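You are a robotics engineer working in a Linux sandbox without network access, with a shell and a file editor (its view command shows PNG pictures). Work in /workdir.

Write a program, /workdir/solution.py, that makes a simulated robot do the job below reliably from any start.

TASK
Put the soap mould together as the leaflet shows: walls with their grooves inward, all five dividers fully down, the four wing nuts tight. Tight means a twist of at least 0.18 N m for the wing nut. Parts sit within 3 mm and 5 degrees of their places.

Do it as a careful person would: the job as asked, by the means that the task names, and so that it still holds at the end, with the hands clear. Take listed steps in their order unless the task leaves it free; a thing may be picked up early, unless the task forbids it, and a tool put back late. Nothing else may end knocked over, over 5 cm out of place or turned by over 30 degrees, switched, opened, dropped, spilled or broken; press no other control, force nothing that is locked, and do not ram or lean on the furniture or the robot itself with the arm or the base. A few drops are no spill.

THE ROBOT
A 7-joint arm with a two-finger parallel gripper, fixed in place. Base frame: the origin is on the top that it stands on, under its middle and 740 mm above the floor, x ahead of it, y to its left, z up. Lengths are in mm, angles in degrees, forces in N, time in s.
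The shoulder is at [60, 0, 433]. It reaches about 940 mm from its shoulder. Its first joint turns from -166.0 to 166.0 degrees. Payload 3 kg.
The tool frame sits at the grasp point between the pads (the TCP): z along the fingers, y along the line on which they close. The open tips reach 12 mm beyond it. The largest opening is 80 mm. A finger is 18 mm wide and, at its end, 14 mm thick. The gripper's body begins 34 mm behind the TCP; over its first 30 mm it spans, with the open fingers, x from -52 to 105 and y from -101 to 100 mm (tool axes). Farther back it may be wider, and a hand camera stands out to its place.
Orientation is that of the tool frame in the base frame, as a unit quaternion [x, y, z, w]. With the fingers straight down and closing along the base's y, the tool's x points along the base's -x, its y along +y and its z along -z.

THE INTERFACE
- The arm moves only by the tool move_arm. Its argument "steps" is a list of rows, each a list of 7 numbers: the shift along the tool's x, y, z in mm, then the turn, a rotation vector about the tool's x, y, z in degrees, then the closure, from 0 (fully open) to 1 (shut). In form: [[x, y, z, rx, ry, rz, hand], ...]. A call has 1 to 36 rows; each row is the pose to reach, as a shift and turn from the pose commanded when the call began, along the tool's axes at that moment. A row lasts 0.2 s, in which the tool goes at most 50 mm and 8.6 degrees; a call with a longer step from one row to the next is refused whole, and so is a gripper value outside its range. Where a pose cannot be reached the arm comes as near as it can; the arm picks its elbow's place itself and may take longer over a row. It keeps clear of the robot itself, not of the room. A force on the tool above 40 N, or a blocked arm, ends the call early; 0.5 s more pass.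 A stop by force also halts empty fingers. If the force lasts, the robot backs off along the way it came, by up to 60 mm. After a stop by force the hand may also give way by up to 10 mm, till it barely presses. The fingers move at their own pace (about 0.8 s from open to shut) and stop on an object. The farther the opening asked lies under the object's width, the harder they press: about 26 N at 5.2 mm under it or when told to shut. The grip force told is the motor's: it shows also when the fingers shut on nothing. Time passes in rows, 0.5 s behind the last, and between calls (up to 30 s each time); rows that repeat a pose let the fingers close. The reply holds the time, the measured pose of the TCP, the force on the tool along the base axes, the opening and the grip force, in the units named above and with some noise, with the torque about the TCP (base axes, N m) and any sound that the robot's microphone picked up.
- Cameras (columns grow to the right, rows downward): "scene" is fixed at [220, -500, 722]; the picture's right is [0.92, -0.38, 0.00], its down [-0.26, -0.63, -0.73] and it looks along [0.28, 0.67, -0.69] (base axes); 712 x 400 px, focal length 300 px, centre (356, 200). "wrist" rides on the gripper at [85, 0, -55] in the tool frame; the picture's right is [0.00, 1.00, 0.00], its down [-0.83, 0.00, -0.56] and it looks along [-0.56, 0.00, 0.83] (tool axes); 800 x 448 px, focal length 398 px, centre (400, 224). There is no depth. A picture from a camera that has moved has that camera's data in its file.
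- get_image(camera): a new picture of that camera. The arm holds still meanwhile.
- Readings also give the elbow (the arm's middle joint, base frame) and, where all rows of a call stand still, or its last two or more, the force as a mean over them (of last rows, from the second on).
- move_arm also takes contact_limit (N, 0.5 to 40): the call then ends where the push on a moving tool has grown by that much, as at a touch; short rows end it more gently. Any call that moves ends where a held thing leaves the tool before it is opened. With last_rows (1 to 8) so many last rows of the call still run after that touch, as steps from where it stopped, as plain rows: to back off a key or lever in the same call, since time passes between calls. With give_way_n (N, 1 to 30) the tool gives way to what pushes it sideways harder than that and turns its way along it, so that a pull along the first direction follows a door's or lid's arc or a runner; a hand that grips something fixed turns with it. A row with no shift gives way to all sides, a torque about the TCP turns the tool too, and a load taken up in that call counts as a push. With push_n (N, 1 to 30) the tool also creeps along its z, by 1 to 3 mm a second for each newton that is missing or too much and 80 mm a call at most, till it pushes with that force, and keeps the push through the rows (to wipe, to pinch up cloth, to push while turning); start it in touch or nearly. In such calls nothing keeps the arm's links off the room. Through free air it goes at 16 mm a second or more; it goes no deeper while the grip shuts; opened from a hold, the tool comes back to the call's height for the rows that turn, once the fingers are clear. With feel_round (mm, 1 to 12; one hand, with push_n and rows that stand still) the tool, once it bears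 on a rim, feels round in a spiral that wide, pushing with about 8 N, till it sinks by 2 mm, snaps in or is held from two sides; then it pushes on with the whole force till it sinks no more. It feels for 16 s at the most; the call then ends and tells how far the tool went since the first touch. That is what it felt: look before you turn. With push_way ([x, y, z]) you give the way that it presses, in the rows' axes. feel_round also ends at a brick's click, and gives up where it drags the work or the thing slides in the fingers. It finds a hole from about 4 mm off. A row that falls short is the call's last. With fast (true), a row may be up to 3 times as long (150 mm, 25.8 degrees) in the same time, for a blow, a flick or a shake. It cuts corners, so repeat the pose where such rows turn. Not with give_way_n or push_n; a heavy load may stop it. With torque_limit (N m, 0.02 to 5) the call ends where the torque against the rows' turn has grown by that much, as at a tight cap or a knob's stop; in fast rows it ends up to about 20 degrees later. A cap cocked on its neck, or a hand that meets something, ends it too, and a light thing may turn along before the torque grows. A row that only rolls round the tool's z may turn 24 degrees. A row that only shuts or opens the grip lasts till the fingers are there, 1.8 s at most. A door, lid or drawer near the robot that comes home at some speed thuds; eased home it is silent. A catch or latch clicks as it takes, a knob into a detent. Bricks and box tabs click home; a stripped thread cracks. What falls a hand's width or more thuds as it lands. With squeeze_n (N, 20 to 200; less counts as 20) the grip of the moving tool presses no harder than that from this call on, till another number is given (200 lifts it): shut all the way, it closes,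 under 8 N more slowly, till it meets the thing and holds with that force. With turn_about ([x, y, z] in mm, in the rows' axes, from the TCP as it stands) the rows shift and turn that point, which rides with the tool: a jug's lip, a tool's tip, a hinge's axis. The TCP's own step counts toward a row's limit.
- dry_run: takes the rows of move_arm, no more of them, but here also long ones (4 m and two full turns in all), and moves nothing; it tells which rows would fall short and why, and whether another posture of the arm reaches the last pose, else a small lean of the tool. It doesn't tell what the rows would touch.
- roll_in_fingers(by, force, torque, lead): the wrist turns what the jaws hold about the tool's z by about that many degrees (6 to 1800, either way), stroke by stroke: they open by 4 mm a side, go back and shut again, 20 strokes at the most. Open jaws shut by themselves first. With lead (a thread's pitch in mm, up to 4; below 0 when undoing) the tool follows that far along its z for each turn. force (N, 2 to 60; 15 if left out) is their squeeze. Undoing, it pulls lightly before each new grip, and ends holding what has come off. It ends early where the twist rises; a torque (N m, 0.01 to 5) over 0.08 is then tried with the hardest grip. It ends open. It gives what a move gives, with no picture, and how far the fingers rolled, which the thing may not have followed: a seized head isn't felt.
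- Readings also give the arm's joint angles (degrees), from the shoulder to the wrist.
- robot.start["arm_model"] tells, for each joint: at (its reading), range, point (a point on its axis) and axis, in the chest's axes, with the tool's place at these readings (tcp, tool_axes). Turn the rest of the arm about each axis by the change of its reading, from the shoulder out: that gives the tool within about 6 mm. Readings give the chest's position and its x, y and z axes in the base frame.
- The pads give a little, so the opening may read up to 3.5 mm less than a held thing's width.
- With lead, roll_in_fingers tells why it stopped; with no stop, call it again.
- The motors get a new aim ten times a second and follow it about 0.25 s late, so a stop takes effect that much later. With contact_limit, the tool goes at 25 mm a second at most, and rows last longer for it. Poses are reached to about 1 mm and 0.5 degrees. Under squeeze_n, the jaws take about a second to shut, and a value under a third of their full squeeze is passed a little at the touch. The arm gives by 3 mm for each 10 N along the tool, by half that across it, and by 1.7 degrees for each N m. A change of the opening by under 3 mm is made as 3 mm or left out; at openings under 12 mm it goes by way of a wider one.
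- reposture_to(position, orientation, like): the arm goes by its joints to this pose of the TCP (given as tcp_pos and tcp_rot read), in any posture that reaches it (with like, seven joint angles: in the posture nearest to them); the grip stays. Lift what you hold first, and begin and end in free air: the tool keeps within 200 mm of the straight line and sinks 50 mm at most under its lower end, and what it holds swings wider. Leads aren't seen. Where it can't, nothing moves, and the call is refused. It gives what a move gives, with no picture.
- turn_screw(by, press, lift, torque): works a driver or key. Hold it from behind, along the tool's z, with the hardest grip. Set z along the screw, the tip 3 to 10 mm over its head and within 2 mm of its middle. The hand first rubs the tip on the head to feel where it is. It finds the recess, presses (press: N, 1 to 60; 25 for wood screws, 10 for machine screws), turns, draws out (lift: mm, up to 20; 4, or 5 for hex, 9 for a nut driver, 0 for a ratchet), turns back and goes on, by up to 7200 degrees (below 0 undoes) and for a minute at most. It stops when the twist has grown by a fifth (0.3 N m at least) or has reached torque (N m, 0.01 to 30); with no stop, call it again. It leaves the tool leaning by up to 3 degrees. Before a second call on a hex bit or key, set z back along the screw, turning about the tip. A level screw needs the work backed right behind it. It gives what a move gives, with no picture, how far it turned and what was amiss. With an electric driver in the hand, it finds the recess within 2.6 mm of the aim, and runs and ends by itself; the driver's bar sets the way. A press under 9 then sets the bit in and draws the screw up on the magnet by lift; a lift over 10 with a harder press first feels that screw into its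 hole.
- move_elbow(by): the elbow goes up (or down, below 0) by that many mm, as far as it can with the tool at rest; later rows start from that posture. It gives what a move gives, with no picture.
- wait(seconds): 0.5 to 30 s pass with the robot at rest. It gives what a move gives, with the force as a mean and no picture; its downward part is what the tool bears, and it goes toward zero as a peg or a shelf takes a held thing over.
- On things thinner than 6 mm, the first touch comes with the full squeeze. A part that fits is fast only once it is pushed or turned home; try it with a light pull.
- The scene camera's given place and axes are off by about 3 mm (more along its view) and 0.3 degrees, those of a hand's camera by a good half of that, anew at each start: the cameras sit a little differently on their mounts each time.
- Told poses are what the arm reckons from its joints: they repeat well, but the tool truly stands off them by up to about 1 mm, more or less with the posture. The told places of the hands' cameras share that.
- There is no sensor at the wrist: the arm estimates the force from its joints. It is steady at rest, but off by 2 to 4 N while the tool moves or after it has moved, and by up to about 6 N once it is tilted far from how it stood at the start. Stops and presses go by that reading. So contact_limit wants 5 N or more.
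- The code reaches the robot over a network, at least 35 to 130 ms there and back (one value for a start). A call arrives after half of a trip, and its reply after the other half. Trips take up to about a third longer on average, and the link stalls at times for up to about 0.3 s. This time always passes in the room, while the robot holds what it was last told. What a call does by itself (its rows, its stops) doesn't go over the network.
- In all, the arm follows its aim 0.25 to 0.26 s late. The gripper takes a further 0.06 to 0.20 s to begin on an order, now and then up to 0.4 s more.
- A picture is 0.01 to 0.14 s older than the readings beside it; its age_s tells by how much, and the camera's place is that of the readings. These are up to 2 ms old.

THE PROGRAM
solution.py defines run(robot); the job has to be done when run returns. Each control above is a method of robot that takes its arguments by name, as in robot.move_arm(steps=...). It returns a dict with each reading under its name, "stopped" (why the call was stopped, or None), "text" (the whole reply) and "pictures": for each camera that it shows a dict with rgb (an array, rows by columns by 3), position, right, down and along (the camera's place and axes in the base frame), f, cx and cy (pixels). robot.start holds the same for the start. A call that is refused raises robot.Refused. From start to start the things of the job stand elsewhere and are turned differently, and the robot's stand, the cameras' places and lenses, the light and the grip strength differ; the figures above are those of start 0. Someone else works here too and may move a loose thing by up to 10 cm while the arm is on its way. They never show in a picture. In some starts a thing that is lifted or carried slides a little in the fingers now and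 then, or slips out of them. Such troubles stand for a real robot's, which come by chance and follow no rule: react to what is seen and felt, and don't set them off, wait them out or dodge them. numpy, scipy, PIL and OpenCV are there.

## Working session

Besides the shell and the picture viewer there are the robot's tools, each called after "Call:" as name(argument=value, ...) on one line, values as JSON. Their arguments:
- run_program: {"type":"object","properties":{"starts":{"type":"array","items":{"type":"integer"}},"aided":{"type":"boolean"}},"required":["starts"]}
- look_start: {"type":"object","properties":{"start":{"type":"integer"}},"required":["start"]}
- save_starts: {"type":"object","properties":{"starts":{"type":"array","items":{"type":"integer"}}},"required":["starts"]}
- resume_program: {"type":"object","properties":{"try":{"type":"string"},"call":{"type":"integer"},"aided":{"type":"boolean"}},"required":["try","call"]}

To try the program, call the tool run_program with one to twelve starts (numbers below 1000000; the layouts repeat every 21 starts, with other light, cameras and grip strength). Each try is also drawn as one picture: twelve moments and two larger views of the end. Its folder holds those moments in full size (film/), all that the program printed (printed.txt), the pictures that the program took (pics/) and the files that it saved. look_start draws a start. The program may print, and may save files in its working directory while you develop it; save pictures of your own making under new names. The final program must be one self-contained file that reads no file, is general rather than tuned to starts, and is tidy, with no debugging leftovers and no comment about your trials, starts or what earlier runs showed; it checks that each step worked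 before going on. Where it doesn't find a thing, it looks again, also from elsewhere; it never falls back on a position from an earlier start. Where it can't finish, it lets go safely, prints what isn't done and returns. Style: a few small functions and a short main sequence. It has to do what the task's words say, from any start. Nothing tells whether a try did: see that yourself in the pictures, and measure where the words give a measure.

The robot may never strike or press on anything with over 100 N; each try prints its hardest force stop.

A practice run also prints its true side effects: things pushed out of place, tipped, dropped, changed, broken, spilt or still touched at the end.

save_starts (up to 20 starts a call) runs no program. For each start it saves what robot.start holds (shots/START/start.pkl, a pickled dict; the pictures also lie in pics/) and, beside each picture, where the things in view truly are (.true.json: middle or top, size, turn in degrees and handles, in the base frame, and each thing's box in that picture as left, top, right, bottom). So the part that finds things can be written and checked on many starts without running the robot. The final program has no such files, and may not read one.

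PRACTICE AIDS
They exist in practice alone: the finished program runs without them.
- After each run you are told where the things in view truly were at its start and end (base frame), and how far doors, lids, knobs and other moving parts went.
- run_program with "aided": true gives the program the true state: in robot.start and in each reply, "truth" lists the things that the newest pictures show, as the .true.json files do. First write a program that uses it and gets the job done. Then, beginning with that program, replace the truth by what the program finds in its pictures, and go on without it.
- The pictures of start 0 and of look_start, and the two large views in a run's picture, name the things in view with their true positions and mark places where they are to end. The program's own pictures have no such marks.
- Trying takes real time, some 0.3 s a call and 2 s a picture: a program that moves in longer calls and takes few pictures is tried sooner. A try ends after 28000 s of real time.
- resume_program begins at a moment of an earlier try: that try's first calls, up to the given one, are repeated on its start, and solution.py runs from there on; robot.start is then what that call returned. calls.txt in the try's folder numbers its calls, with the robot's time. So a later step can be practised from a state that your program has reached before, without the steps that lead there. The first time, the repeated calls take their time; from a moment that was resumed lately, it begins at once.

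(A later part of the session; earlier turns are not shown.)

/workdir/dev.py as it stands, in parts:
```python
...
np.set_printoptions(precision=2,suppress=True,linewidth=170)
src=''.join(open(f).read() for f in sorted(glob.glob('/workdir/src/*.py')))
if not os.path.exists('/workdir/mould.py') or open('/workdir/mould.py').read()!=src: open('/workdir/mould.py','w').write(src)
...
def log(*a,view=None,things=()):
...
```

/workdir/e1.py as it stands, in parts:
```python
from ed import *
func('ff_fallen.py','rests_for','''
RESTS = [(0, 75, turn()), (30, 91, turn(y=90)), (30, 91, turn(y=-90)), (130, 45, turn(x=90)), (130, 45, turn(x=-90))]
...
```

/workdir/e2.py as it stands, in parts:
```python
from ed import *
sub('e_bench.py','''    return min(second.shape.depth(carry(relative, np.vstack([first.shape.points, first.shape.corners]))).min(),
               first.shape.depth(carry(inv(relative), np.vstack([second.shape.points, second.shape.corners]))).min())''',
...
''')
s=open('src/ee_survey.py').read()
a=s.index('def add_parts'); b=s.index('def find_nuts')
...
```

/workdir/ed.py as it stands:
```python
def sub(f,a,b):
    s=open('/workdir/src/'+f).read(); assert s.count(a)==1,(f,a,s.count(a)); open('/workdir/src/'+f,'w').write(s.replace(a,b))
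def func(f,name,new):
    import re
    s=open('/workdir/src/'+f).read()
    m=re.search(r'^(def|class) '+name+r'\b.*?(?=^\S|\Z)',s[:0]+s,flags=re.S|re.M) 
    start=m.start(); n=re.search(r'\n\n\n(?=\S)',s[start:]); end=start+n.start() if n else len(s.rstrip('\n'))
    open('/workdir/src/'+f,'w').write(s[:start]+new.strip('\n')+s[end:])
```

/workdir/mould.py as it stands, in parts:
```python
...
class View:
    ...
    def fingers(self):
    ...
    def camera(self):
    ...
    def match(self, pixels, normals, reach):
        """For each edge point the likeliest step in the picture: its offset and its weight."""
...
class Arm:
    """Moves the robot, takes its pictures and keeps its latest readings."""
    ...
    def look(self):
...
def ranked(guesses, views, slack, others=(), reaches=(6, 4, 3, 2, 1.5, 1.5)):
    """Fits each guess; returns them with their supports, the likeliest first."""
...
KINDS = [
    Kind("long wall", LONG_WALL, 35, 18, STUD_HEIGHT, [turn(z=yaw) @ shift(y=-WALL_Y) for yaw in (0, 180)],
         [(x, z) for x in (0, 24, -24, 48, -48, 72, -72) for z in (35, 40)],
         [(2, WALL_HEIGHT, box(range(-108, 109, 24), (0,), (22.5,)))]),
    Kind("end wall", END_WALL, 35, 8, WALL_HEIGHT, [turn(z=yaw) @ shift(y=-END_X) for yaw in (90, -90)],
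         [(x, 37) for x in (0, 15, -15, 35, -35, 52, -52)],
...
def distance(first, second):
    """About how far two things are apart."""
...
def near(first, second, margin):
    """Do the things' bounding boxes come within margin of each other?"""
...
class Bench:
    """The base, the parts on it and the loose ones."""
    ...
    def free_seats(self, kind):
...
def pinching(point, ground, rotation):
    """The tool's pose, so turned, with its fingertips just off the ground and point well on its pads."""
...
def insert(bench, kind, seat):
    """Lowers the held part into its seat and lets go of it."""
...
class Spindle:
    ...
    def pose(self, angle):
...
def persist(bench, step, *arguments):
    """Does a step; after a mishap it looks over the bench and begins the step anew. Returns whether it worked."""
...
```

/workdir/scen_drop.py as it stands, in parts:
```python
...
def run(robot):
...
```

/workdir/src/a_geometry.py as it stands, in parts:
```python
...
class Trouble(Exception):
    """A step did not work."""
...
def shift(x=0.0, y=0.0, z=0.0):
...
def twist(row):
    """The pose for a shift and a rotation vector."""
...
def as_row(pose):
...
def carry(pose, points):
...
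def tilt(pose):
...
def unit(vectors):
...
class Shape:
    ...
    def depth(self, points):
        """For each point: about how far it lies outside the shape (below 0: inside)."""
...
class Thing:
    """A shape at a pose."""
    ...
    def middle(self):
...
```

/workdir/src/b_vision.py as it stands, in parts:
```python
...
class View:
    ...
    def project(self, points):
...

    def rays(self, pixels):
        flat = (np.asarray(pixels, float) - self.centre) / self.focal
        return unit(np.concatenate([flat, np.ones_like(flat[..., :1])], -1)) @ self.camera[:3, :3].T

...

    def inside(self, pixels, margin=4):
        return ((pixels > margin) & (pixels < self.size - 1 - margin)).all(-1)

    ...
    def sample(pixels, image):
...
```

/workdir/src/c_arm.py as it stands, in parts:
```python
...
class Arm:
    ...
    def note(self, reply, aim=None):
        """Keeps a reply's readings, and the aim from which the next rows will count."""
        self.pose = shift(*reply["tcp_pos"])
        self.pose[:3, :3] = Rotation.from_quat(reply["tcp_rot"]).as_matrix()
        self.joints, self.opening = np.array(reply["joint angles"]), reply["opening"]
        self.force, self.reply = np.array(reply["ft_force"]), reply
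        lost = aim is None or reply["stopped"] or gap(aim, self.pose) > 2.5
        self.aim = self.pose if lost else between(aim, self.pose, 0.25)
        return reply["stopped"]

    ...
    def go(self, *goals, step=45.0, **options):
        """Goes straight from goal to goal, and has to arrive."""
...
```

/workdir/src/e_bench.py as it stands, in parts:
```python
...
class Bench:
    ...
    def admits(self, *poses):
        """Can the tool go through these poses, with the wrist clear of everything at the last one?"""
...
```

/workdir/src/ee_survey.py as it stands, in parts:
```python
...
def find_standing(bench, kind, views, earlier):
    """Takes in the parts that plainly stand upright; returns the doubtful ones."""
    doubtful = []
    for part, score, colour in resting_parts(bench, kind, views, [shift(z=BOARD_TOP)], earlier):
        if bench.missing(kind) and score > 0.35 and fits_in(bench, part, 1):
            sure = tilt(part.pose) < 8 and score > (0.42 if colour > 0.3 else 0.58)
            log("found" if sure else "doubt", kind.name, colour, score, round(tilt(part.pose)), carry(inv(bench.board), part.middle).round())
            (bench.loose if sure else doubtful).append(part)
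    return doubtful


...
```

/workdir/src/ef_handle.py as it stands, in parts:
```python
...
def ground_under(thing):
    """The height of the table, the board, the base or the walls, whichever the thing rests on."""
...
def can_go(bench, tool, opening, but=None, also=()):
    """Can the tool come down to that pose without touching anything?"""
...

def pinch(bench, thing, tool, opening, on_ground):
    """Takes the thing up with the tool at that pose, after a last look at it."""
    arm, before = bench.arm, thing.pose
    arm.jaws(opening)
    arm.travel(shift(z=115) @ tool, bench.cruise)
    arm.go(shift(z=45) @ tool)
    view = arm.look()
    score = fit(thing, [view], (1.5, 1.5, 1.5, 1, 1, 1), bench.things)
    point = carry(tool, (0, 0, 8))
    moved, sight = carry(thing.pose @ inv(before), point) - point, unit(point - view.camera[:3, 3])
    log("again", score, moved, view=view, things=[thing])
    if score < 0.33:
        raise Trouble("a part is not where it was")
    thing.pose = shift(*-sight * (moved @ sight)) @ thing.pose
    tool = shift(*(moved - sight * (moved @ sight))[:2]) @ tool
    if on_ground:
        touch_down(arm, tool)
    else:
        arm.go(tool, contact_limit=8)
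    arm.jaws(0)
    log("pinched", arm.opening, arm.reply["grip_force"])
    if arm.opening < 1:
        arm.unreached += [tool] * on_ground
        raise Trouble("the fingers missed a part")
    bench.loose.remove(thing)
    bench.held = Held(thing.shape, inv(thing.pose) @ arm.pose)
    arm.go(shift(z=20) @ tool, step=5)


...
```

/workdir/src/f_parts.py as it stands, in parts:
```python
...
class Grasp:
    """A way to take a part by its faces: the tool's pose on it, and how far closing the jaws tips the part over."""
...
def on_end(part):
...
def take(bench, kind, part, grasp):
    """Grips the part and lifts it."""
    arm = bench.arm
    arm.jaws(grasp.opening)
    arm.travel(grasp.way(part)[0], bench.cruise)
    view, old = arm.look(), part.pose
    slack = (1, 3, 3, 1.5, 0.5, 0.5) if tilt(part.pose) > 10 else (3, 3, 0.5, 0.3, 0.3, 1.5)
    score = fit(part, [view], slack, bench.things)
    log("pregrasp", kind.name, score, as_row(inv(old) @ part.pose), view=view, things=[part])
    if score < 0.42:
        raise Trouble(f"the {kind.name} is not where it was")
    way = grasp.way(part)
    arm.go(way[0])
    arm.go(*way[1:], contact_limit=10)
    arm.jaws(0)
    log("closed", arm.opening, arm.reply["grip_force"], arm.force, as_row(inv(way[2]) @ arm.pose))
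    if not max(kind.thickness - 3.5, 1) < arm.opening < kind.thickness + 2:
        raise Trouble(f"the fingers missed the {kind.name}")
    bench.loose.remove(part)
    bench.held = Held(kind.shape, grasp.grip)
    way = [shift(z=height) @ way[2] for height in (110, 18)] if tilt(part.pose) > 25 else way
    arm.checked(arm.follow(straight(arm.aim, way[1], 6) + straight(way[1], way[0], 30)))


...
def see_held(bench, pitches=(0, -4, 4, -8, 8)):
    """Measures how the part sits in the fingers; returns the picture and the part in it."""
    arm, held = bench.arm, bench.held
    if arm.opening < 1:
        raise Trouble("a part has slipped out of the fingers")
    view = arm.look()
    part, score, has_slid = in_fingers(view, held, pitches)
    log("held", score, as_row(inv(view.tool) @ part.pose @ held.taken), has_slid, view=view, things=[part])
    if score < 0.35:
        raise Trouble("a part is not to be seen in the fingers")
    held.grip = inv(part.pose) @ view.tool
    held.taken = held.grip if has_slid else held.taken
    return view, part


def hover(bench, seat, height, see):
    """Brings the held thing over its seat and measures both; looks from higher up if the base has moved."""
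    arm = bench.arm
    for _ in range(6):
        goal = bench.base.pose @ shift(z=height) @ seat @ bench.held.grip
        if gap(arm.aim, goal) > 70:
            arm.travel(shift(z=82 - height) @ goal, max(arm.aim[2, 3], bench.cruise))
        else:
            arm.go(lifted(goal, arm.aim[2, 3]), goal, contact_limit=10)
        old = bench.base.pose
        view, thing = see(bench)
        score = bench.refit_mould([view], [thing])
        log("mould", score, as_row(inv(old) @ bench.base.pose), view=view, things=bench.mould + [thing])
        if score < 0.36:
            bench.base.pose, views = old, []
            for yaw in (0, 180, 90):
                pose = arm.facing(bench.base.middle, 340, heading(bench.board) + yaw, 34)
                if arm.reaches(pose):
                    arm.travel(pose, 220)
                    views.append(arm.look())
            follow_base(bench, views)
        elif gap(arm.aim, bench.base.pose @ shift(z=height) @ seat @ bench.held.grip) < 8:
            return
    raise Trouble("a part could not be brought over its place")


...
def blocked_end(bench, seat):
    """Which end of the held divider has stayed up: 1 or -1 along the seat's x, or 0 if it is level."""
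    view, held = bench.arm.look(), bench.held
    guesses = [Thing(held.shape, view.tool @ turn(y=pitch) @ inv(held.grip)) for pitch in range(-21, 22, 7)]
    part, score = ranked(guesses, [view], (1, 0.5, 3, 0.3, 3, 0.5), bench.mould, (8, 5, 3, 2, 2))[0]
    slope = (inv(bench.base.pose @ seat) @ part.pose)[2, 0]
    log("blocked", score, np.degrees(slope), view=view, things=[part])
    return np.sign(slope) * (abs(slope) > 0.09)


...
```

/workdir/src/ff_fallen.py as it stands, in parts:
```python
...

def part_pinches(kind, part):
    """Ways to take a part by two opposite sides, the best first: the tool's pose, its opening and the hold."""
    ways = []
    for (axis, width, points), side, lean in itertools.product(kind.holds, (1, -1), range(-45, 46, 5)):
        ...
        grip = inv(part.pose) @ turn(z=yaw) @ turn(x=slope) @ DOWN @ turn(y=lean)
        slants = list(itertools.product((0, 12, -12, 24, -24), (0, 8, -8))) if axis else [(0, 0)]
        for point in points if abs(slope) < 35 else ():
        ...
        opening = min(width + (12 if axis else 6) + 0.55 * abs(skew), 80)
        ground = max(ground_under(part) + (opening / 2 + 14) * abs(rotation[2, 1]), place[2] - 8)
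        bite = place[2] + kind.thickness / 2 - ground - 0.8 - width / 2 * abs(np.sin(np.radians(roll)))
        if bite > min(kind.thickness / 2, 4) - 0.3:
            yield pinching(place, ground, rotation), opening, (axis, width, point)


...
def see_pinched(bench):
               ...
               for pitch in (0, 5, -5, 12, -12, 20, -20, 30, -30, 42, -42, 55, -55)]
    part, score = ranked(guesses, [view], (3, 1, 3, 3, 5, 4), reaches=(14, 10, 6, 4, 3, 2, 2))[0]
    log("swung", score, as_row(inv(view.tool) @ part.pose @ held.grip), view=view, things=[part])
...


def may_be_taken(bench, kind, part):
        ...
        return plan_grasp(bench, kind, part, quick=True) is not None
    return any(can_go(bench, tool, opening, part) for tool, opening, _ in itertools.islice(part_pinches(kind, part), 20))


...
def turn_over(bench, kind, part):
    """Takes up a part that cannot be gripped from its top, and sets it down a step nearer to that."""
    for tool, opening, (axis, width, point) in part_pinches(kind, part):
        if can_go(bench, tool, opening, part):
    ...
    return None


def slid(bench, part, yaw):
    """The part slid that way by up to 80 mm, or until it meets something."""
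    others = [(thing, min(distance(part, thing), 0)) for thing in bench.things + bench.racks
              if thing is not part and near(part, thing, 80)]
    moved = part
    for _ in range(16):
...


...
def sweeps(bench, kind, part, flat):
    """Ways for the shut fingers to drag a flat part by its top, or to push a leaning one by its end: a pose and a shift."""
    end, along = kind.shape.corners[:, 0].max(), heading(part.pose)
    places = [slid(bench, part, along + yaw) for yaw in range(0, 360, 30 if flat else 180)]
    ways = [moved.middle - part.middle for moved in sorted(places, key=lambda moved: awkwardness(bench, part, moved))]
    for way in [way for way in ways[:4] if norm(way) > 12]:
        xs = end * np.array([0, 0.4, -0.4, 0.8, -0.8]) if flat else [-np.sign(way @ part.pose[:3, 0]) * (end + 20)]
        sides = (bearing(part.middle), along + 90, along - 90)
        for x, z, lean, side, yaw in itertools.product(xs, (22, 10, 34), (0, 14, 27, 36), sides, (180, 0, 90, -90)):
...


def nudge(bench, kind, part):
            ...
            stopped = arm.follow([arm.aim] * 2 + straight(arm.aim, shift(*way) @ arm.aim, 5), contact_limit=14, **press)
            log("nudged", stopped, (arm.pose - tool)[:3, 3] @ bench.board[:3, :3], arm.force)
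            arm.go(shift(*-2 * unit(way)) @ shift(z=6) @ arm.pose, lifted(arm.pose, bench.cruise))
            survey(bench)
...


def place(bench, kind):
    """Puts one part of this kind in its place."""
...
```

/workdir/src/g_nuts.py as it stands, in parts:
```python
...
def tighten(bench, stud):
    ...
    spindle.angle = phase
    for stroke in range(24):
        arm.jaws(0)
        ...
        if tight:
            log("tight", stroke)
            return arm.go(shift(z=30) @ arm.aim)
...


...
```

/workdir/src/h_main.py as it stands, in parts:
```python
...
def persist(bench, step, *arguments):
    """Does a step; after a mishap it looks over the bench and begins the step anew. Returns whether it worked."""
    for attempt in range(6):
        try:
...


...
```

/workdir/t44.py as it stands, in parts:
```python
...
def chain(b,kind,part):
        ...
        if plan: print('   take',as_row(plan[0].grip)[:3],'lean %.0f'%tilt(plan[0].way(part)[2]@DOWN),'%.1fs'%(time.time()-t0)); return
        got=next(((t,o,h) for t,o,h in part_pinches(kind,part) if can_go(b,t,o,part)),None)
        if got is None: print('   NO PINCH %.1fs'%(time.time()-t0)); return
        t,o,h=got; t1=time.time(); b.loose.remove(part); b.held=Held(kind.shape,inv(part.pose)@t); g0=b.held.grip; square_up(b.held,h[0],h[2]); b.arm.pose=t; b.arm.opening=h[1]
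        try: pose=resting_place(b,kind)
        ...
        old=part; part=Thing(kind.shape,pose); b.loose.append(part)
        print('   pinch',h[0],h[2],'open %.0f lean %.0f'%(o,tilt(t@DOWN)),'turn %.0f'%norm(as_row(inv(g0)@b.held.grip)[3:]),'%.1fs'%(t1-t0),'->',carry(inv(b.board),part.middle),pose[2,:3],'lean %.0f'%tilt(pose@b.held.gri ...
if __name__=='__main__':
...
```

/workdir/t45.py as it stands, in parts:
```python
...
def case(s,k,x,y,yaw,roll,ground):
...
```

```bash
cd /workdir; cat > e3.py <<'EOF'
from ed import *
sub('ee_survey.py','score > (0.42 if colour > 0.3 else 0.58)','score > (0.48 if colour > 0.3 else 0.58)')
sub('ff_fallen.py','''    part, score = ranked(guesses, [view], (3, 1, 3, 3, 5, 4), reaches=(14, 10, 6, 4, 3, 2, 2))[0]''',
'''    closing = abs(held.grip[:3, 1]).round()
    firm = 0.3 if held.shape in (LONG_WALL, END_WALL) else 3
    slack = np.r_[3 - 2 * closing, firm + (5 - firm) * closing]
    part, score = ranked(guesses, [view], slack, reaches=(14, 10, 6, 4, 3, 2, 2))[0]''')
sub('f_parts.py','''    view, old = arm.look(), part.pose
    slack = (1, 3, 3, 1.5, 0.5, 0.5) if tilt(part.pose) > 10 else (3, 3, 0.5, 0.3, 0.3, 1.5)
    score = fit(part, [view], slack, bench.things)
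    log("pregrasp", kind.name, score, as_row(inv(old) @ part.pose), view=view, things=[part])
    if score < 0.42:
        raise Trouble(f"the {kind.name} is not where it was")
''','''    look_again(bench, part, (1, 3, 3, 3, 0.5, 0.5) if tilt(part.pose) > 10 else (3, 3, 0.5, 0.3, 0.3, 1.5), 0.42)
''')
sub('ef_handle.py','''    view = arm.look()
    score = fit(thing, [view], (1.5, 1.5, 1.5, 1, 1, 1), bench.things)
    point = carry(tool, (0, 0, 8))
    moved, sight = carry(thing.pose @ inv(before), point) - point, unit(point - view.camera[:3, 3])
    log("again", score, moved, view=view, things=[thing])
    if score < 0.33:
        raise Trouble("a part is not where it was")
''','''    view, point = look_again(bench, thing, (1.5, 1.5, 1.5, 1, 1, 1), 0.33), carry(tool, (0, 0, 8))
    moved, sight = carry(thing.pose @ inv(before), point) - point, unit(point - view.camera[:3, 3])
''')
sub('ef_handle.py','''def pinch(bench''','''def look_again(bench, thing, slack, least):
    """Corrects the thing's pose by a picture from where the hand is; returns the picture."""
    view, others = bench.arm.look(), [other for other in bench.things if other is not thing]
    for reaches in ((6, 4, 3, 2, 1.5, 1.5), (16, 12, 9, 6, 4, 3, 2, 1.5, 1.5)):
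        guess = Thing(thing.shape, thing.pose)
        score = fit(guess, [view], slack, others, reaches)
        log("again", score, as_row(inv(thing.pose) @ guess.pose), view=view, things=[guess])
        if score > least:
            thing.pose = guess.pose
            return view
    raise Trouble("a part is not where it was")


def pinch(bench''')
sub('ff_fallen.py','def part_pinches(kind, part):','def part_pinches(bench, kind, part):')
sub('ff_fallen.py','itertools.islice(part_pinches(kind, part), 20)','itertools.islice(part_pinches(bench, kind, part), 20)')
sub('ff_fallen.py','(axis, width, point) in part_pinches(kind, part):','(axis, width, point) in part_pinches(bench, kind, part):')
sub('ff_fallen.py','''        ground = max(ground_under(part) + (opening / 2 + 14) * abs(rotation[2, 1]), place[2] - 8)
''','''        fingers = place + np.outer((-1, 1), rotation[:3, 1]) * (opening / 2 + 14)
        board = BOARD_TOP * (BOARD.depth(carry(inv(bench.board), fingers) * (1, 1, 0)).min() < 10)
        ground = max(max(ground_under(part), board) + place[2] - fingers[:, 2].min(), place[2] - 8)
''')
sub('ff_fallen.py','(0, 12, -12, 24, -24), (0, 8, -8)','(0, 12, -12, 24, -24, 32, -32), (0, 8, -8)')
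sub('ff_fallen.py','''    others = [(thing, min(distance(part, thing), 0)) for thing in bench.things + bench.racks
              if thing is not part and near(part, thing, 80)]''','''    others = [(thing, min(distance(part, thing), 0)) for thing in bench.things if thing is not part and near(part, thing, 80)]''')
sub('ff_fallen.py','''    for way in [way for way in ways[:4] if norm(way) > 12]:
        xs = end * np.array([0, 0.4, -0.4, 0.8, -0.8]) if flat else [-np.sign(way @ part.pose[:3, 0]) * (end + 20)]
''','''    nearer = -np.sign(part.pose[:2, 0] @ (part.middle[:2] - SHOULDER))
    for way in [way for way in ways if norm(way) > 12]:
        xs = nearer * end * np.array([0.85, 0.4, 0, -0.4, -0.85]) if flat else [-np.sign(way @ part.pose[:3, 0]) * (end + 20)]
''')
sub('ff_fallen.py','''            arm.go(shift(*-2 * unit(way))''','''            arm.unreached.append(tool)
            arm.go(shift(*-2 * unit(way))''')
EOF
python e3.py; sed -i 's/part_pinches(kind,part)/part_pinches(b,kind,part)/' t44.py t45.py
cat > t54.py <<'EOF'
from t45 import *
from t44 import chain
def real(run,i,k,n):
    b,kind,part=case(int(run.split('start')[1]),k,0,0,0,0,0)
    return b
C=[(2,0,400,110,75.7,95,0),(2,0,383,114,90,90,0),(2,0,383,114,90,-90,0),(1,1,-204,-16,0,113,8),(1,1,-204,-16,0,-113,8),(4,1,-234,-51,0,90,20),(4,1,-255,-4,0,-48,8)]
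for c in C:
    b,kind,part=case(*c)
    print(c,kind.name,part.middle,part.pose[:3,2]@b.board[:3,:3]*10,flush=True); chain(b,kind,part)
    if part in b.loose:
        flat=abs(part.pose[2,1])>.9; t0=time.time()
        print('   sweep',next(((carry(inv(part.pose),t[:3,3]),round(tilt(t@DOWN)),w@b.board[:3,:3]) for t,w in sweeps(b,kind,part,flat) if all(can_go(b,shift(*w*s)@t,0,part) for s in (0,1,.33,.66))),None),'%.0fs'%(time.time()-t0))
EOF
python t54.py
```

```text
(2, 0, 400, 110, 75.7, 95, 0) long wall [900.   5.  11.] [10. -2. -1.]
   pinch 2 [-84.   0.  22.] open 75 lean 45 turn 30 0.2s -> [120. 137. 122.] [-1.  0.  0.] lean 42 0.6s
   take [-24.   0.  35.] lean 90 0.1s
(2, 0, 383, 114, 90, 90, 0) long wall [883.   9.   9.] [10. -0.  0.]
   pinch 2 [108.   0.  22.] open 75 lean 31 turn 31 0.9s -> [120. 187.   9.] [0. 1. 0.] lean 28 0.2s
   pinch 2 [84.  0. 22.] open 57 lean 30 turn 0 0.4s -> [120. 137. 122.] [1. 0. 0.] lean 60 0.6s
   take [ 0.  0. 35.] lean 90 0.0s
(2, 0, 383, 114, 90, -90, 0) long wall [883.   9.   9.] [-10.   0.   0.]
   pinch 2 [108.   0.  22.] open 75 lean 31 turn 31 0.8s -> [120. 187.   9.] [ 0. -1.  0.] lean 28 0.2s
   pinch 2 [84.  0. 22.] open 57 lean 30 turn 0 0.5s -> [120. 137. 122.] [1. 0. 0.] lean 60 0.4s
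   take [24.  0. 35.] lean 90 0.1s
(1, 1, -204, -16, 0, 113, 8) end wall [371. -47.  20.] [-0. -9. -4.]
   NO PINCH 0.4s
   sweep (array([ 0., 15., 16.]), 0, array([-13.,   8.,   0.])) 2s
(1, 1, -204, -16, 0, -113, 8) end wall [371. -47.  20.] [ 0.  9. -4.]
   NO PINCH 0.4s
   sweep (array([ -0., -15.,  16.]), 0, array([-13.,   8.,   0.])) 2s
(4, 1, -234, -51, 0, 90, 20) end wall [370.  77.  24.] [  0. -10.   0.]
   pinch 2 [ 0.  0. 22.] open 57 lean 36 turn 8 0.3s -> [ 60. 137.  66.] [1. 0. 0.] lean 55 0.3s
   take [ 0.  0. 37.] lean 90 0.0s
(4, 1, -255, -4, 0, -48, 8) end wall [322.  96.  26.] [0. 7. 7.]
   NO PINCH 0.8s
   sweep (array([-86.,  -8.,  29.]), 36, array([59.,  0.,  0.])) 0s
```

```bash
cd /workdir; cat > e4.py <<'EOF'
from ed import *
sub('ff_fallen.py','''def slid(bench, part, yaw):
    """The part slid that way by up to 80 mm, or until it meets something."""
    others = [(thing, min(distance(part, thing), 0)) for thing in bench.things if thing is not part and near(part, thing, 80)]
    moved = part
    for _ in range(16):''','''def slid(bench, part, yaw, far):
    """The part slid that way and that far, or until it meets something."""
    others = [(thing, min(distance(part, thing), 0)) for thing in bench.things if thing is not part and near(part, thing, far)]
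    moved = part
    for _ in range(0, far, 5):''')
sub('ff_fallen.py','''[slid(bench, part, along + yaw) for yaw in range(0, 360, 30 if flat else 180)]''','''[slid(bench, part, along + yaw, far) for yaw in range(0, 360, 30 if flat else 180) for far in (40, 80)]''')
EOF
python e4.py; python t54.py | tail -11; cat > solution.py <<'EOF'
import sys; sys.path.insert(0,'/workdir')
from dev import *
def run(robot):
    bench=Bench(Arm(robot)); kind=KINDS[0]
    while bench.free_seats(kind):
        if not persist(bench,place,kind):
            print('FAILED',kind.name,bench.trouble); return
    print('OK')
EOF
cp solution.py scen_walls.py
```

```text
   NO PINCH 0.4s
   sweep (array([ 0., 15., 16.]), 0, array([-13.,   8.,   0.])) 2s
(1, 1, -204, -16, 0, -113, 8) end wall [371. -47.  20.] [ 0.  9. -4.]
   NO PINCH 0.4s
   sweep (array([ -0., -15.,  16.]), 0, array([-13.,   8.,   0.])) 2s
(4, 1, -234, -51, 0, 90, 20) end wall [370.  77.  24.] [  0. -10.   0.]
   pinch 2 [ 0.  0. 22.] open 57 lean 36 turn 8 0.2s -> [ 60. 137.  66.] [1. 0. 0.] lean 55 0.3s
   take [ 0.  0. 37.] lean 90 0.0s
(4, 1, -255, -4, 0, -48, 8) end wall [322.  96.  26.] [0. 7. 7.]
   NO PINCH 0.8s
   sweep (array([-86.,  -8.,  29.]), 36, array([59.,  0.,  0.])) 0s
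```

Call:
run_program(starts=[2,23])

```text
start 2: the program ran to its end; ended at 2656 s after 899 calls; force stops 3, the hardest at 46 N; side effects: mould side0 is still touched; picture: runs/045_start2/film.png
truly, at the start (base frame, mm): long wall middle [900.0, 5.0, 13.0], turned 79.0 degrees; end wall middle [245.0, -137.0, 31.0], turned 180.0 degrees; long wall middle [776.0, -34.0, 31.0], turned -83.0 degrees; end wall middle [245.0, -185.0, 31.0], turned 180.0 degrees; long divider middle [718.0, -75.0, 39.0], turned -90.0 degrees; long divider middle [673.0, -75.0, 39.0], turned -90.0 degrees; cross divider middle [245.0, -89.0, 39.0], turned 180.0 degrees; cross divider middle [245.0, -44.0, 39.0], turned 180.0 degrees; cross divider middle [245.0, 1.0, 39.0], turned 180.0 degrees; wing nut middle [510.0, 75.0, 14.0], turned 83.0 degrees; wing nut middle [707.0, 71.0, 13.0], turned -121.0 degrees; wing nut middle [640.0, 77.0, 13.0], turned 102.0 degrees; wing nut middle [439.0, 34.0, 13.0], turned -115.0 degrees; soap mould board middle [500.0, -50.0, 10.0], turned 180.0 degrees; mould base middle [500.0, -105.0, 48.0], turned 180.0 degrees
truly, at the end (base frame, mm): long wall middle [964.0, -20.0, 47.0], turned 141.0 degrees; end wall middle [242.0, -138.0, 31.0], turned -180.0 degrees; long wall middle [498.0, -177.0, 51.0], turned 0.0 degrees; end wall middle [242.0, -186.0, 31.0], turned -180.0 degrees; long divider middle [715.0, -74.0, 39.0], turned -90.0 degrees; long divider middle [670.0, -74.0, 39.0], turned -90.0 degrees; cross divider middle [242.0, -90.0, 39.0], turned -180.0 degrees; cross divider middle [242.0, -45.0, 39.0], turned -180.0 degrees; cross divider middle [242.0, 0.0, 39.0], turned -180.0 degrees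; soap mould board middle [497.0, -50.0, 10.0], turned -180.0 degrees; mould base middle [497.0, -105.0, 48.0], turned -180.0 degrees
FAILED long wall a part has slipped in the fingers

start 23: the program ran to its end; ended at 4500 s after 1449 calls; force stops 0; side effects: mould side0 is still touched; picture: runs/045_start23/film.png
truly, at the start (base frame, mm): long wall middle [900.0, 5.0, 13.0], turned 79.0 degrees; end wall middle [245.0, -137.0, 31.0], turned 180.0 degrees; long wall middle [776.0, -34.0, 31.0], turned -83.0 degrees; end wall middle [245.0, -185.0, 31.0], turned 180.0 degrees; long divider middle [718.0, -75.0, 39.0], turned -90.0 degrees; long divider middle [673.0, -75.0, 39.0], turned -90.0 degrees; cross divider middle [245.0, -89.0, 39.0], turned 180.0 degrees; cross divider middle [245.0, -44.0, 39.0], turned 180.0 degrees; cross divider middle [245.0, 1.0, 39.0], turned 180.0 degrees; wing nut middle [510.0, 75.0, 14.0], turned 83.0 degrees; wing nut middle [707.0, 71.0, 13.0], turned -121.0 degrees; wing nut middle [640.0, 77.0, 13.0], turned 102.0 degrees; wing nut middle [439.0, 34.0, 13.0], turned -115.0 degrees; leaflet middle [503.0, -412.0, 133.0], turned -178.0 degrees; mould base middle [500.0, -105.0, 48.0], turned 180.0 degrees; soap mould board middle [500.0, -50.0, 10.0], turned 180.0 degrees
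truly, at the end (base frame, mm): long wall middle [897.0, -20.0, 9.0], turned 97.0 degrees; end wall middle [243.0, -137.0, 31.0], turned -180.0 degrees; long wall middle [499.0, -177.0, 51.0], turned 0.0 degrees; end wall middle [244.0, -185.0, 31.0], turned -180.0 degrees; long divider middle [717.0, -75.0, 39.0], turned -90.0 degrees; long divider middle [671.0, -75.0, 39.0], turned -90.0 degrees; cross divider middle [243.0, -89.0, 39.0], turned -180.0 degrees; cross divider middle [243.0, -44.0, 39.0], turned -180.0 degrees; cross divider middle [243.0, 1.0, 39.0], turned -180.0 degrees; wing nut middle [508.0, 75.0, 14.0], turned 83.0 degrees; wing nut middle [702.0, 71.0, 13.0], turned -121.0 degrees; wing nut middle [637.0, 78.0, 14.0], turned 100.0 degrees; wing nut middle [437.0, 34.0, 13.0], turned -115.0 degrees; soap mould board middle [498.0, -50.0, 10.0], turned -180.0 degrees; mould base middle [498.0, -105.0, 48.0], turned -180.0 degrees
FAILED long wall the fingers missed a part
```

```bash
cd /workdir; for s in 2 23; do echo == $s; grep -nE '^(\[[0-9]+\] )?(fallen|hold|touch|pinched|TROUBLE|nudge|again|swung|STILL)' runs/045_start$s/log.txt | sed 's/  */ /g' | cut -c1-125 | head -22; done
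```

```text
== 2
18:[5] fallen long wall 95 [401. 110. 5.]
23:[6] again 0.80 [-0.16 0.14 -0.48 -0.01 0.13 0.03]
33:hold 2 [-84. 0. 22.5] 74.60 45.06 [-85.95 10.61 20.51 63.53 13.43 54.43]
34:[12] again 0.76 [ 0.22 -0.52 0.09 0.01 0. -0.07]
35:touch -0.09 [ 0.51 -0.57 0.74 -0.11 0. 0.07]
36:pinched 0.00 21.70
37:TROUBLE place the fingers missed a part 155.30 [883.9 -78.9 30.4] 0.00
53:[17] fallen long wall 90 [441. 107. 1.]
58:nudge True [-103.73 23.6 10.03] 27.00 [-77.89 -18.27 0. ]
59:nudged None [-74.77 -18.3 -7.95] [7.2 1.9 6.1]
75:[22] fallen long wall 90 [419. 100. 1.]
80:nudge True [-48.83 23.59 21.96] 27.00 [-78.17 -17. 0. ]
81:nudged stopped in row 1 [-39.23 -7.54 -0.01] [ 0.5 0.2 -0.9]
97:[27] fallen long wall 90 [386. 102. 1.]
102:hold 2 [108. 0. 22.5] 74.60 31.00 [109.33 13.77 23.23 70.31 -1.71 42.16]
103:[28] again 0.70 [-0.07 0.6 0.34 0.31 0.08 -0.27]
104:touch 0.05 [-0.22 0.37 -0.48 0.01 -0.09 -0.06]
105:pinched 28.30 28.00
106:TROUBLE place the arm was stopped: stopped in row 3: the force on the tool passed its limit at 46 N (the readings are fro
122:[33] fallen long wall 90 [409. 102. 1.]
127:nudge True [103.72 23.66 22.02] 27.00 [-77.78 -18.72 0. ]
128:nudged None [-75. -18.39 -8.62] [ 6.9 -0.7 4.8]
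== 23
18:[5] fallen long wall 95 [397. 108. 6.]
23:[6] again 0.77 [ 0.18 -0.57 -0.7 0. 0.19 0.03]
33:hold 2 [-84. 0. 22.5] 74.60 45.06 [-85.93 10.76 20.49 63.53 13.38 54.34]
34:[12] again 0.76 [-0.68 -0.3 0.07 -0.02 -0.02 -0.06]
35:touch 0.07 [-0.02 -0.14 -0.56 0.24 0.01 -0.16]
36:pinched 0.00 14.60
37:TROUBLE place the fingers missed a part 162.80 [883.8 -81. 30.1] 0.00
53:[17] fallen long wall 90 [437. 104. 1.]
58:nudge True [-103.68 23.58 9.99] 27.00 [-78.17 -17. 0.01]
59:nudged stopped in row 3 [ 3.12 -0.84 0.78] [-4.8 -3.3 1.3]
76:[22] fallen long wall 90 [443. 75. 1.]
81:nudge True [-103.66 24. 10.02] 36.00 [-78.09 -17.39 0.01]
82:nudged stopped in row 1 [-71.62 -15.78 -9.62] [-4.9 -2.8 1.1]
98:[27] fallen long wall 90 [422. 67. 2.]
103:nudge True [-103.66 23.58 22. ] 27.00 [-78.9 -13.25 0.01]
104:nudged None [-75.9 -13.15 -8.06] [3.4 0.1 6.4]
121:[32] fallen long wall 90 [422. 66. 1.]
126:nudge True [-48.76 24. 22.04] 36.00 [-78.99 -12.66 0.01]
127:nudged None [-0.14 -0.21 0.53] [-2.3 -0.9 6.1]
144:[37] fallen long wall 90 [422. 66. 1.]
149:nudge True [-103.68 24. 34.05] 36.00 [-39.49 -6.35 0.01]
150:nudged None [-37.38 -5.64 0.57] [-1. -0.4 5.6]
```

```bash
cd /workdir; cat > e5.py <<'EOF'
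from ed import *
sub('ff_fallen.py','(0, 12, -12, 24, -24, 32, -32), (0, 8, -8)','(0, 12, -12, 22, -22), (0, 8, -8)')
sub('ff_fallen.py','''        if bite > min(kind.thickness / 2, 4) - 0.3:''','''        if bite > min(kind.thickness / 2, 4) - 0.3 + max(abs(skew) - 12, 0):''')
EOF
python e5.py; python t54.py | head -9; cat >> dev.py <<'EOF'
class Enough(Exception): pass
def cap_surveys(n):
    s0=M.survey; left=[n]
    def survey(b):
        left[0]-=1
        if left[0]<0: raise Enough()
        s0(b)
    M.survey=survey
EOF
cat > scen_walls.py <<'EOF'
import sys; sys.path.insert(0,'/workdir')
from dev import *
def run(robot):
    bench=Bench(Arm(robot)); kind=KINDS[0]; cap_surveys(4)
    try:
        while bench.free_seats(kind):
            if not persist(bench,place,kind):
                print('FAILED',kind.name,bench.trouble); return
    except Enough: print('ENOUGH'); return
    print('OK')
EOF
cp scen_walls.py solution.py
```

```text
(2, 0, 400, 110, 75.7, 95, 0) long wall [900.   5.  11.] [10. -2. -1.]
   NO PINCH 0.5s
   sweep (array([-104.,   23.,   20.]), 14, array([-78.,  20.,   0.])) 0s
(2, 0, 383, 114, 90, 90, 0) long wall [883.   9.   9.] [10. -0.  0.]
   NO PINCH 0.4s
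   sweep (array([-104.,   23.,   10.]), 14, array([-80.,   0.,   0.])) 0s
(2, 0, 383, 114, 90, -90, 0) long wall [883.   9.   9.] [-10.   0.   0.]
   NO PINCH 0.4s
   sweep (array([-104.,  -23.,   34.]), 14, array([-80.,   0.,   0.])) 0s
Traceback (most recent call last):
  File "/workdir/t54.py", line 9, in <module>
    print(c,kind.name,part.middle,part.pose[:3,2]@b.board[:3,:3]*10,flush=True); chain(b,kind,part)
    ~~~~~^^^^^^^^^^^^^^^^^^^^^^^^^^^^^^^^^^^^^^^^^^^^^^^^^^^^^^^^^^^^^^^^^^^^^^
BrokenPipeError: [Errno 32] Broken pipe
Exception ignored on flushing sys.stdout:
BrokenPipeError: [Errno 32] Broken pipe
```

Call:
run_program(starts=[2,23])

```text
start 2: the program ran to its end; ended at 361 s after 151 calls; force stops 0; side effects: none; picture: runs/046_start2/film.png
truly, at the start (base frame, mm): long wall middle [900.0, 5.0, 13.0], turned 79.0 degrees; end wall middle [245.0, -137.0, 31.0], turned 180.0 degrees; long wall middle [776.0, -34.0, 31.0], turned -83.0 degrees; end wall middle [245.0, -185.0, 31.0], turned 180.0 degrees; long divider middle [718.0, -75.0, 39.0], turned -90.0 degrees; long divider middle [673.0, -75.0, 39.0], turned -90.0 degrees; cross divider middle [245.0, -89.0, 39.0], turned 180.0 degrees; cross divider middle [245.0, -44.0, 39.0], turned 180.0 degrees; cross divider middle [245.0, 1.0, 39.0], turned 180.0 degrees; wing nut middle [510.0, 75.0, 14.0], turned 83.0 degrees; wing nut middle [707.0, 71.0, 13.0], turned -121.0 degrees; wing nut middle [640.0, 77.0, 13.0], turned 102.0 degrees; wing nut middle [439.0, 34.0, 13.0], turned -115.0 degrees; soap mould board middle [500.0, -50.0, 10.0], turned 180.0 degrees; mould base middle [500.0, -105.0, 48.0], turned 180.0 degrees
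truly, at the end (base frame, mm): long wall middle [501.0, -34.0, 51.0], turned 180.0 degrees; end wall middle [245.0, -137.0, 31.0], turned -180.0 degrees; long wall middle [500.0, -177.0, 51.0], turned 0.0 degrees; end wall middle [245.0, -185.0, 31.0], turned -180.0 degrees; long divider middle [718.0, -75.0, 39.0], turned -90.0 degrees; long divider middle [673.0, -75.0, 39.0], turned -90.0 degrees; cross divider middle [245.0, -89.0, 39.0], turned -180.0 degrees; cross divider middle [245.0, -44.0, 39.0], turned -180.0 degrees; cross divider middle [245.0, 1.0, 39.0], turned -180.0 degrees; wing nut middle [510.0, 75.0, 14.0], turned 83.0 degrees; wing nut middle [439.0, 34.0, 13.0], turned -115.0 degrees; soap mould board middle [500.0, -50.0, 10.0], turned -180.0 degrees; mould base middle [500.0, -105.0, 48.0], turned 180.0 degrees; leaflet middle [503.0, -412.0, 133.0], turned -178.0 degrees
OK

start 23: the program ran to its end; ended at 360 s after 142 calls; force stops 0; side effects: none; picture: runs/046_start23/film.png
truly, at the start (base frame, mm): long wall middle [900.0, 5.0, 13.0], turned 79.0 degrees; end wall middle [245.0, -137.0, 31.0], turned 180.0 degrees; long wall middle [776.0, -34.0, 31.0], turned -83.0 degrees; end wall middle [245.0, -185.0, 31.0], turned 180.0 degrees; long divider middle [718.0, -75.0, 39.0], turned -90.0 degrees; long divider middle [673.0, -75.0, 39.0], turned -90.0 degrees; cross divider middle [245.0, -89.0, 39.0], turned 180.0 degrees; cross divider middle [245.0, -44.0, 39.0], turned 180.0 degrees; cross divider middle [245.0, 1.0, 39.0], turned 180.0 degrees; wing nut middle [510.0, 75.0, 14.0], turned 83.0 degrees; wing nut middle [707.0, 71.0, 13.0], turned -121.0 degrees; wing nut middle [640.0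, 77.0, 13.0], turned 102.0 degrees; wing nut middle [439.0, 34.0, 13.0], turned -115.0 degrees; leaflet middle [503.0, -412.0, 133.0], turned -178.0 degrees; mould base middle [500.0, -105.0, 48.0], turned 180.0 degrees; soap mould board middle [500.0, -50.0, 10.0], turned 180.0 degrees
truly, at the end (base frame, mm): long wall middle [501.0, -32.0, 51.0], turned -180.0 degrees; end wall middle [245.0, -137.0, 31.0], turned -180.0 degrees; long wall middle [501.0, -176.0, 51.0], turned 0.0 degrees; end wall middle [245.0, -185.0, 31.0], turned -180.0 degrees; long divider middle [718.0, -75.0, 39.0], turned -90.0 degrees; long divider middle [673.0, -75.0, 39.0], turned -90.0 degrees; cross divider middle [245.0, -89.0, 39.0], turned -180.0 degrees; cross divider middle [245.0, -44.0, 39.0], turned -180.0 degrees; cross divider middle [245.0, 1.0, 39.0], turned -180.0 degrees; wing nut middle [510.0, 75.0, 14.0], turned 83.0 degrees; wing nut middle [707.0, 71.0, 13.0], turned -121.0 degrees; wing nut middle [640.0, 77.0, 13.0], turned 102.0 degrees; wing nut middle [439.0, 34.0, 13.0], turned -115.0 degrees; soap mould board middle [500.0, -50.0, 10.0], turned -180.0 degrees; mould base middle [500.0, -105.0, 48.0], turned -180.0 degrees; leaflet middle [503.0, -412.0, 133.0], turned -178.0 degrees
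OK
```

```bash
cd /workdir; for s in 2 23; do echo == $s; grep -nE '^(\[[0-9]+\] )?(fallen|hold|touch|pinched|TROUBLE|nudge|again|swung|STILL|place )' runs/046_start$s/log.txt | sed 's/  */ /g' | cut -c1-125 | head -22; done
```

```text
== 2
18:[5] fallen long wall 95 [401. 110. 5.]
23:[6] again 0.80 [ 0.55 -0.18 -0.59 -0.02 0.14 0.04]
33:nudge True [-104.14 23.59 19.87] 27.00 [-78.43 15.8 0.03]
34:nudged None [-77.42 15.75 2.66] [4. 0.5 4.1]
52:[18] fallen long wall 92 [387. 91. 7.]
57:hold 2 [-60. 0. 22.5] 57.00 35.08 [ -61.36 7.72 22.14 -36. 105.6 -105.6 ]
58:[19] again 0.73 [ 0.48 0.32 -0.06 0.16 0.09 0.02]
59:touch -2.61 [ 1.68 -0.76 2.21 0.04 0.08 -0.07]
60:pinched 45.10 27.70
61:[20] swung 0.85 [-0.44 -0.08 0.81 0.02 -0.15 -0.06]
62:place [ 90. 137. 122.] [-1. 0. 0.] 52.34
63:[21] swung 0.63 [ 0.02 0.03 -0.02 -0.05 0.05 0.04]
65:[22] again 0.72 [ 0.69 0.3 -0.64 -0.17 -0.25 -0.07]
== 23
18:[5] fallen long wall 95 [397. 108. 6.]
23:[6] again 0.79 [ 0.54 -0.17 -0.52 0.02 0.14 0.02]
33:nudge True [-104.09 23.59 19.79] 27.00 [-78.46 15.61 0.01]
34:nudged None [-77.14 15.42 3.39] [ 1.3 -1.8 5.1]
52:[18] fallen long wall 92 [385. 88. 8.]
57:hold 2 [-60. 0. 22.5] 57.00 35.07 [ -61.34 7.72 22.14 -35.92 105.67 -105.67]
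58:[19] again 0.70 [ 0.3 0.9 0.69 0.03 -0.07 0.05]
59:touch -2.44 [ 1.74 -0.14 2. -0.01 -0.1 0.03]
60:pinched 45.00 20.10
61:[20] swung 0.87 [ 0.37 0.01 0.52 -0.04 0.02 0.05]
62:place [ 90. 137. 122.] [-1. 0. -0.] 52.46
63:[21] swung 0.65 [ 0.05 0.01 0.02 0.05 0.1 -0.04]
65:[22] again 0.73 [-0.14 0.15 -0.62 -0.14 -0.05 -0.08]
```

```bash
cd /workdir; cp -r src src_046; cat > build.py <<'EOF'
import ast,glob,re,sys
src=''.join(open(f).read() for f in sorted(glob.glob('/workdir/src/*.py')))
def is_log(n): return isinstance(n,ast.Expr) and isinstance(n.value,ast.Call) and getattr(n.value.func,'id','')=='log'
drop=set()
for n in ast.walk(ast.parse(src)):
    if is_log(n) or isinstance(n,(ast.For,ast.If)) and all(map(is_log,n.body)) and not n.orelse: drop|=set(range(n.lineno,n.end_lineno+1))
out='\n'.join(l for i,l in enumerate(src.split('\n'),1) if i not in drop)
# assignments whose value only the logs read
tree=ast.parse(out); L=out.split('\n')
for f in ast.walk(tree):
    if isinstance(f,ast.FunctionDef):
        loads={n.id for n in ast.walk(f) if isinstance(n,ast.Name) and isinstance(n.ctx,ast.Load)}
        for n in ast.walk(f):
            if isinstance(n,ast.Name) and isinstance(n.ctx,ast.Store) and n.id not in loads and n.id!='_':
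                if re.match(r'\s*%s = '%n.id,L[n.lineno-1]): L[n.lineno-1]=L[n.lineno-1].replace(n.id+' = ','',1)
                else: print('unused',f.name,n.id,n.lineno)
        for a in f.args.args:
            if a.arg not in loads and a.arg!='self': print('unused arg',f.name,a.arg)
out=re.sub(r'\n{4,}','\n\n\n','\n'.join(L))
tree=ast.parse(out); names={n.id for n in ast.walk(tree) if isinstance(n,ast.Name) and isinstance(n.ctx,ast.Load)}|{n.attr for n in ast.walk(tree) if isinstance(n,ast.Attribute) and isinstance(n.ctx,ast.Load)}
for n in ast.walk(tree):
    if isinstance(n,(ast.FunctionDef,ast.ClassDef)) and n.name not in names and not n.name.startswith('__') and n.name!='run': print('unused def',n.name)
    if isinstance(n,ast.Attribute) and isinstance(n.ctx,ast.Store) and n.attr not in names: print('unused attr',n.attr)
for n in tree.body:
    if isinstance(n,ast.Assign):
        for t in ast.walk(n.targets[0]):
            if isinstance(t,ast.Name) and t.id not in names: print('unused const',t.id)
assert 'log(' not in out.replace('np.log(','')
open('/workdir/tidy.py','w').write(out); print(len(out.split('\n')),'lines; over 125:',[i for i,l in enumerate(out.split('\n'),1) if len(l)>125])
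EOF
python build.py; python -c "import tidy"
```

```text
unused blocked_end score 1371
unused turn_over width 1512
unused tighten stroke 1843
unused persist attempt 1901
unused def on_level
unused attr force
1932 lines; over 125: [607, 733, 836, 1045, 1053, 1256, 1258, 1274, 1475, 1522, 1548]
```

```bash
cd /workdir; for n in 607 733 836 1045 1053 1256 1258 1274 1475 1522 1548; do sed -n ${n}p tidy.py; done; grep -n "on_level" -A3 src/b_vision.py; grep -n "\.rays(" src/*.py
```

```text
            self.go(goal @ twist(np.array([1.3, 1.4, 0, 0.6, 0.7, 0.8]) * np.cos(attempt * np.arange(2, 8))) @ shift(z=-2), goal)
                scores = scores + area * view.sample(view.project(points).clip(-9, 5000), np.pad(values[1:-1, 1:-1], 1)).mean(1)
         [(0, 28, box((24, -24), (0,), (53,))), (2, 61, box((24, -24), (0,), (30.5,))), (2, 44, box((72, -72), (0,), (22,)))],
    rated = [(part, score + clue.clip(None, 0).mean(), clue.clip(0, None).mean()) for (part, score), clue in zip(found, clues)]
    found += ranked([part for part in earlier if part.shape is kind.shape], views, (2, 2, 1, 1, 1, 1), bench.things, (3, 2, 1.5))
    tips = np.arange(-28, 29, 4) if kind.shape is LONG_WALL and not (quick or on_end(part)) else -roll * np.arange(0, 1 + 28 * abs(roll), 7)
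    grasps = [Grasp(kind, *how, roll) for how in itertools.product(kind.spots[:5 if quick else None], (0, 180), pitches, tips)]
            if bench.admits(*way) and (tilt(part.pose) < 25 or bench.admits(shift(z=210 * on_end(part) + 30) @ way[0], way[0])):
    return any(can_go(bench, tool, opening, part) for tool, opening, _ in itertools.islice(part_pinches(bench, kind, part), 20))
    others = [(thing, min(distance(part, thing), 0)) for thing in bench.things if thing is not part and near(part, thing, far)]
        xs = nearer * end * np.array([0.85, 0.4, 0, -0.4, -0.85]) if flat else [-np.sign(way @ part.pose[:3, 0]) * (end + 20)]
41:    def on_level(self, pixels, height):
42-        rays, eye = self.rays(pixels), self.camera[:3, 3]
43-        return eye + rays * (height - eye[2]) / np.minimum(rays[..., 2:], -1e-3)
44-
src/b_vision.py:42:        rays, eye = self.rays(pixels), self.camera[:3, 3]
```

```bash
cd /workdir; cat > e6.py <<'EOF'
from ed import *
s=open('src/b_vision.py').read(); a=s.index('    def rays('); b=s.index('    def inside(')
open('src/b_vision.py','w').write(s[:a]+s[b:])
sub('c_arm.py','''        self.joints, self.opening = np.array(reply["joint angles"]), reply["opening"]
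        self.force, self.reply = np.array(reply["ft_force"]), reply
''','''        self.joints, self.opening, self.reply = np.array(reply["joint angles"]), reply["opening"], reply
''')
import glob
for f in glob.glob('src/*.py'):
    s=open(f).read(); open(f,'w').write(s.replace('arm.force','arm.reply["ft_force"]'))
sub('c_arm.py','''            self.go(goal @ twist(np.array([1.3, 1.4, 0, 0.6, 0.7, 0.8]) * np.cos(attempt * np.arange(2, 8))) @ shift(z=-2), goal)
''','''            aside = np.array([1.3, 1.4, 0, 0.6, 0.7, 0.8]) * np.cos(attempt * np.arange(2, 8))
            self.go(goal @ twist(aside) @ shift(z=-2), goal)
''')
sub('d_find.py','''                scores = scores + area * view.sample(view.project(points).clip(-9, 5000), np.pad(values[1:-1, 1:-1], 1)).mean(1)
''','''                covered = view.sample(view.project(points).clip(-9, 5000), np.pad(values[1:-1, 1:-1], 1))
                scores = scores + area * covered.mean(1)
''')
sub('e_bench.py','''(2, 61, box((24, -24), (0,), (30.5,))), (2, 44, box((72, -72), (0,), (22,)))],
         71, STUD_Y),''','''(2, 61, box((24, -24), (0,), (30.5,))),
          (2, 44, box((72, -72), (0,), (22,)))], 71, STUD_Y),''')
sub('ee_survey.py','''    rated = [(part, score + clue.clip(None, 0).mean(), clue.clip(0, None).mean()) for (part, score), clue in zip(found, clues)]
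''','''    rated = [(part, score + clue.clip(None, 0).mean(), clue.clip(0, None).mean())
             for (part, score), clue in zip(found, clues)]
''')
sub('ee_survey.py','''    found += ranked([part for part in earlier if part.shape is kind.shape], views, (2, 2, 1, 1, 1, 1), bench.things, (3, 2, 1.5))
''','''    earlier = [part for part in earlier if part.shape is kind.shape]
    found += ranked(earlier, views, (2, 2, 1, 1, 1, 1), bench.things, (3, 2, 1.5))
''')
sub('f_parts.py','''    tips = np.arange(-28, 29, 4) if kind.shape is LONG_WALL and not (quick or on_end(part)) else -roll * np.arange(0, 1 + 28 * abs(roll), 7)
    pitches = (-18, 0, 18) if quick else range(-30, 31, 6)
    grasps = [Grasp(kind, *how, roll) for how in itertools.product(kind.spots[:5 if quick else None], (0, 180), pitches, tips)]
''','''    may_tip = kind.shape is LONG_WALL and not (quick or on_end(part))
    tips = np.arange(-28, 29, 4) if may_tip else -roll * np.arange(0, 1 + 28 * abs(roll), 7)
    spots, pitches = (kind.spots[:5], (-18, 0, 18)) if quick else (kind.spots, range(-30, 31, 6))
    grasps = [Grasp(kind, *how, roll) for how in itertools.product(spots, (0, 180), pitches, tips)]
''')
sub('f_parts.py','''            if bench.admits(*way) and (tilt(part.pose) < 25 or bench.admits(shift(z=210 * on_end(part) + 30) @ way[0], way[0])):
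''','''            above = shift(z=210 * on_end(part) + 30) @ way[0]
            if bench.admits(*way) and (tilt(part.pose) < 25 or bench.admits(above, way[0])):
''')
sub('ff_fallen.py','''    return any(can_go(bench, tool, opening, part) for tool, opening, _ in itertools.islice(part_pinches(bench, kind, part), 20))
''','''    pinches = itertools.islice(part_pinches(bench, kind, part), 20)
    return any(can_go(bench, tool, opening, part) for tool, opening, _ in pinches)
''')
sub('ff_fallen.py','''    others = [(thing, min(distance(part, thing), 0)) for thing in bench.things if thing is not part and near(part, thing, far)]
''','''    others = [(thing, min(distance(part, thing), 0)) for thing in bench.things
              if thing is not part and near(part, thing, far)]
''')
sub('ff_fallen.py','''        xs = nearer * end * np.array([0.85, 0.4, 0, -0.4, -0.85]) if flat else [-np.sign(way @ part.pose[:3, 0]) * (end + 20)]
''','''        behind = -np.sign(way @ part.pose[:3, 0]) * (end + 20)
        xs = nearer * end * np.array([0.85, 0.4, 0, -0.4, -0.85]) if flat else [behind]
''')
sub('ff_fallen.py','yield pinching(place, ground, rotation), opening, (axis, width, point)','yield pinching(place, ground, rotation), opening, (axis, point)')
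sub('ff_fallen.py','for tool, opening, (axis, width, point) in','for tool, opening, (axis, point) in')
sub('f_parts.py','''    part, score = ranked(guesses, [view], (1, 0.5, 3, 0.3, 3, 0.5), bench.mould, (8, 5, 3, 2, 2))[0]''','''    part, _ = ranked(guesses, [view], (1, 0.5, 3, 0.3, 3, 0.5), bench.mould, (8, 5, 3, 2, 2))[0]''')
sub('f_parts.py','log("blocked", score,','log("blocked", _,')
sub('g_nuts.py','for stroke in range(24)','for _ in range(24)'); sub('g_nuts.py','log("tight", stroke)','log("tight", _)')
sub('h_main.py','for attempt in range(6)','for _ in range(6)')
EOF
python e6.py; sed -i 's/square_up(b.held,h\[0\],h\[2\])/square_up(b.held,*h)/; s/b.arm.opening=h\[1\]/b.arm.opening=o-12/; s/h\[0\],h\[2\],/*h,/' t44.py; python build.py; python t54.py 2>&1 | tail -4; cat stub.py > solution.py; cat >> solution.py <<'EOF'
def run(robot):
    cap_surveys(9)
    try: M.run(robot)
    except Enough: print('ENOUGH')
EOF
cp solution.py stub.py
```

```text
1932 lines; over 125: []
   take [ 0.  0. 37.] lean 90 0.0s
(4, 1, -255, -4, 0, -48, 8) end wall [322.  96.  26.] [0. 7. 7.]
   NO PINCH 0.8s
   sweep (array([-86.,  -8.,  29.]), 36, array([59.,  0.,  0.])) 0s
```

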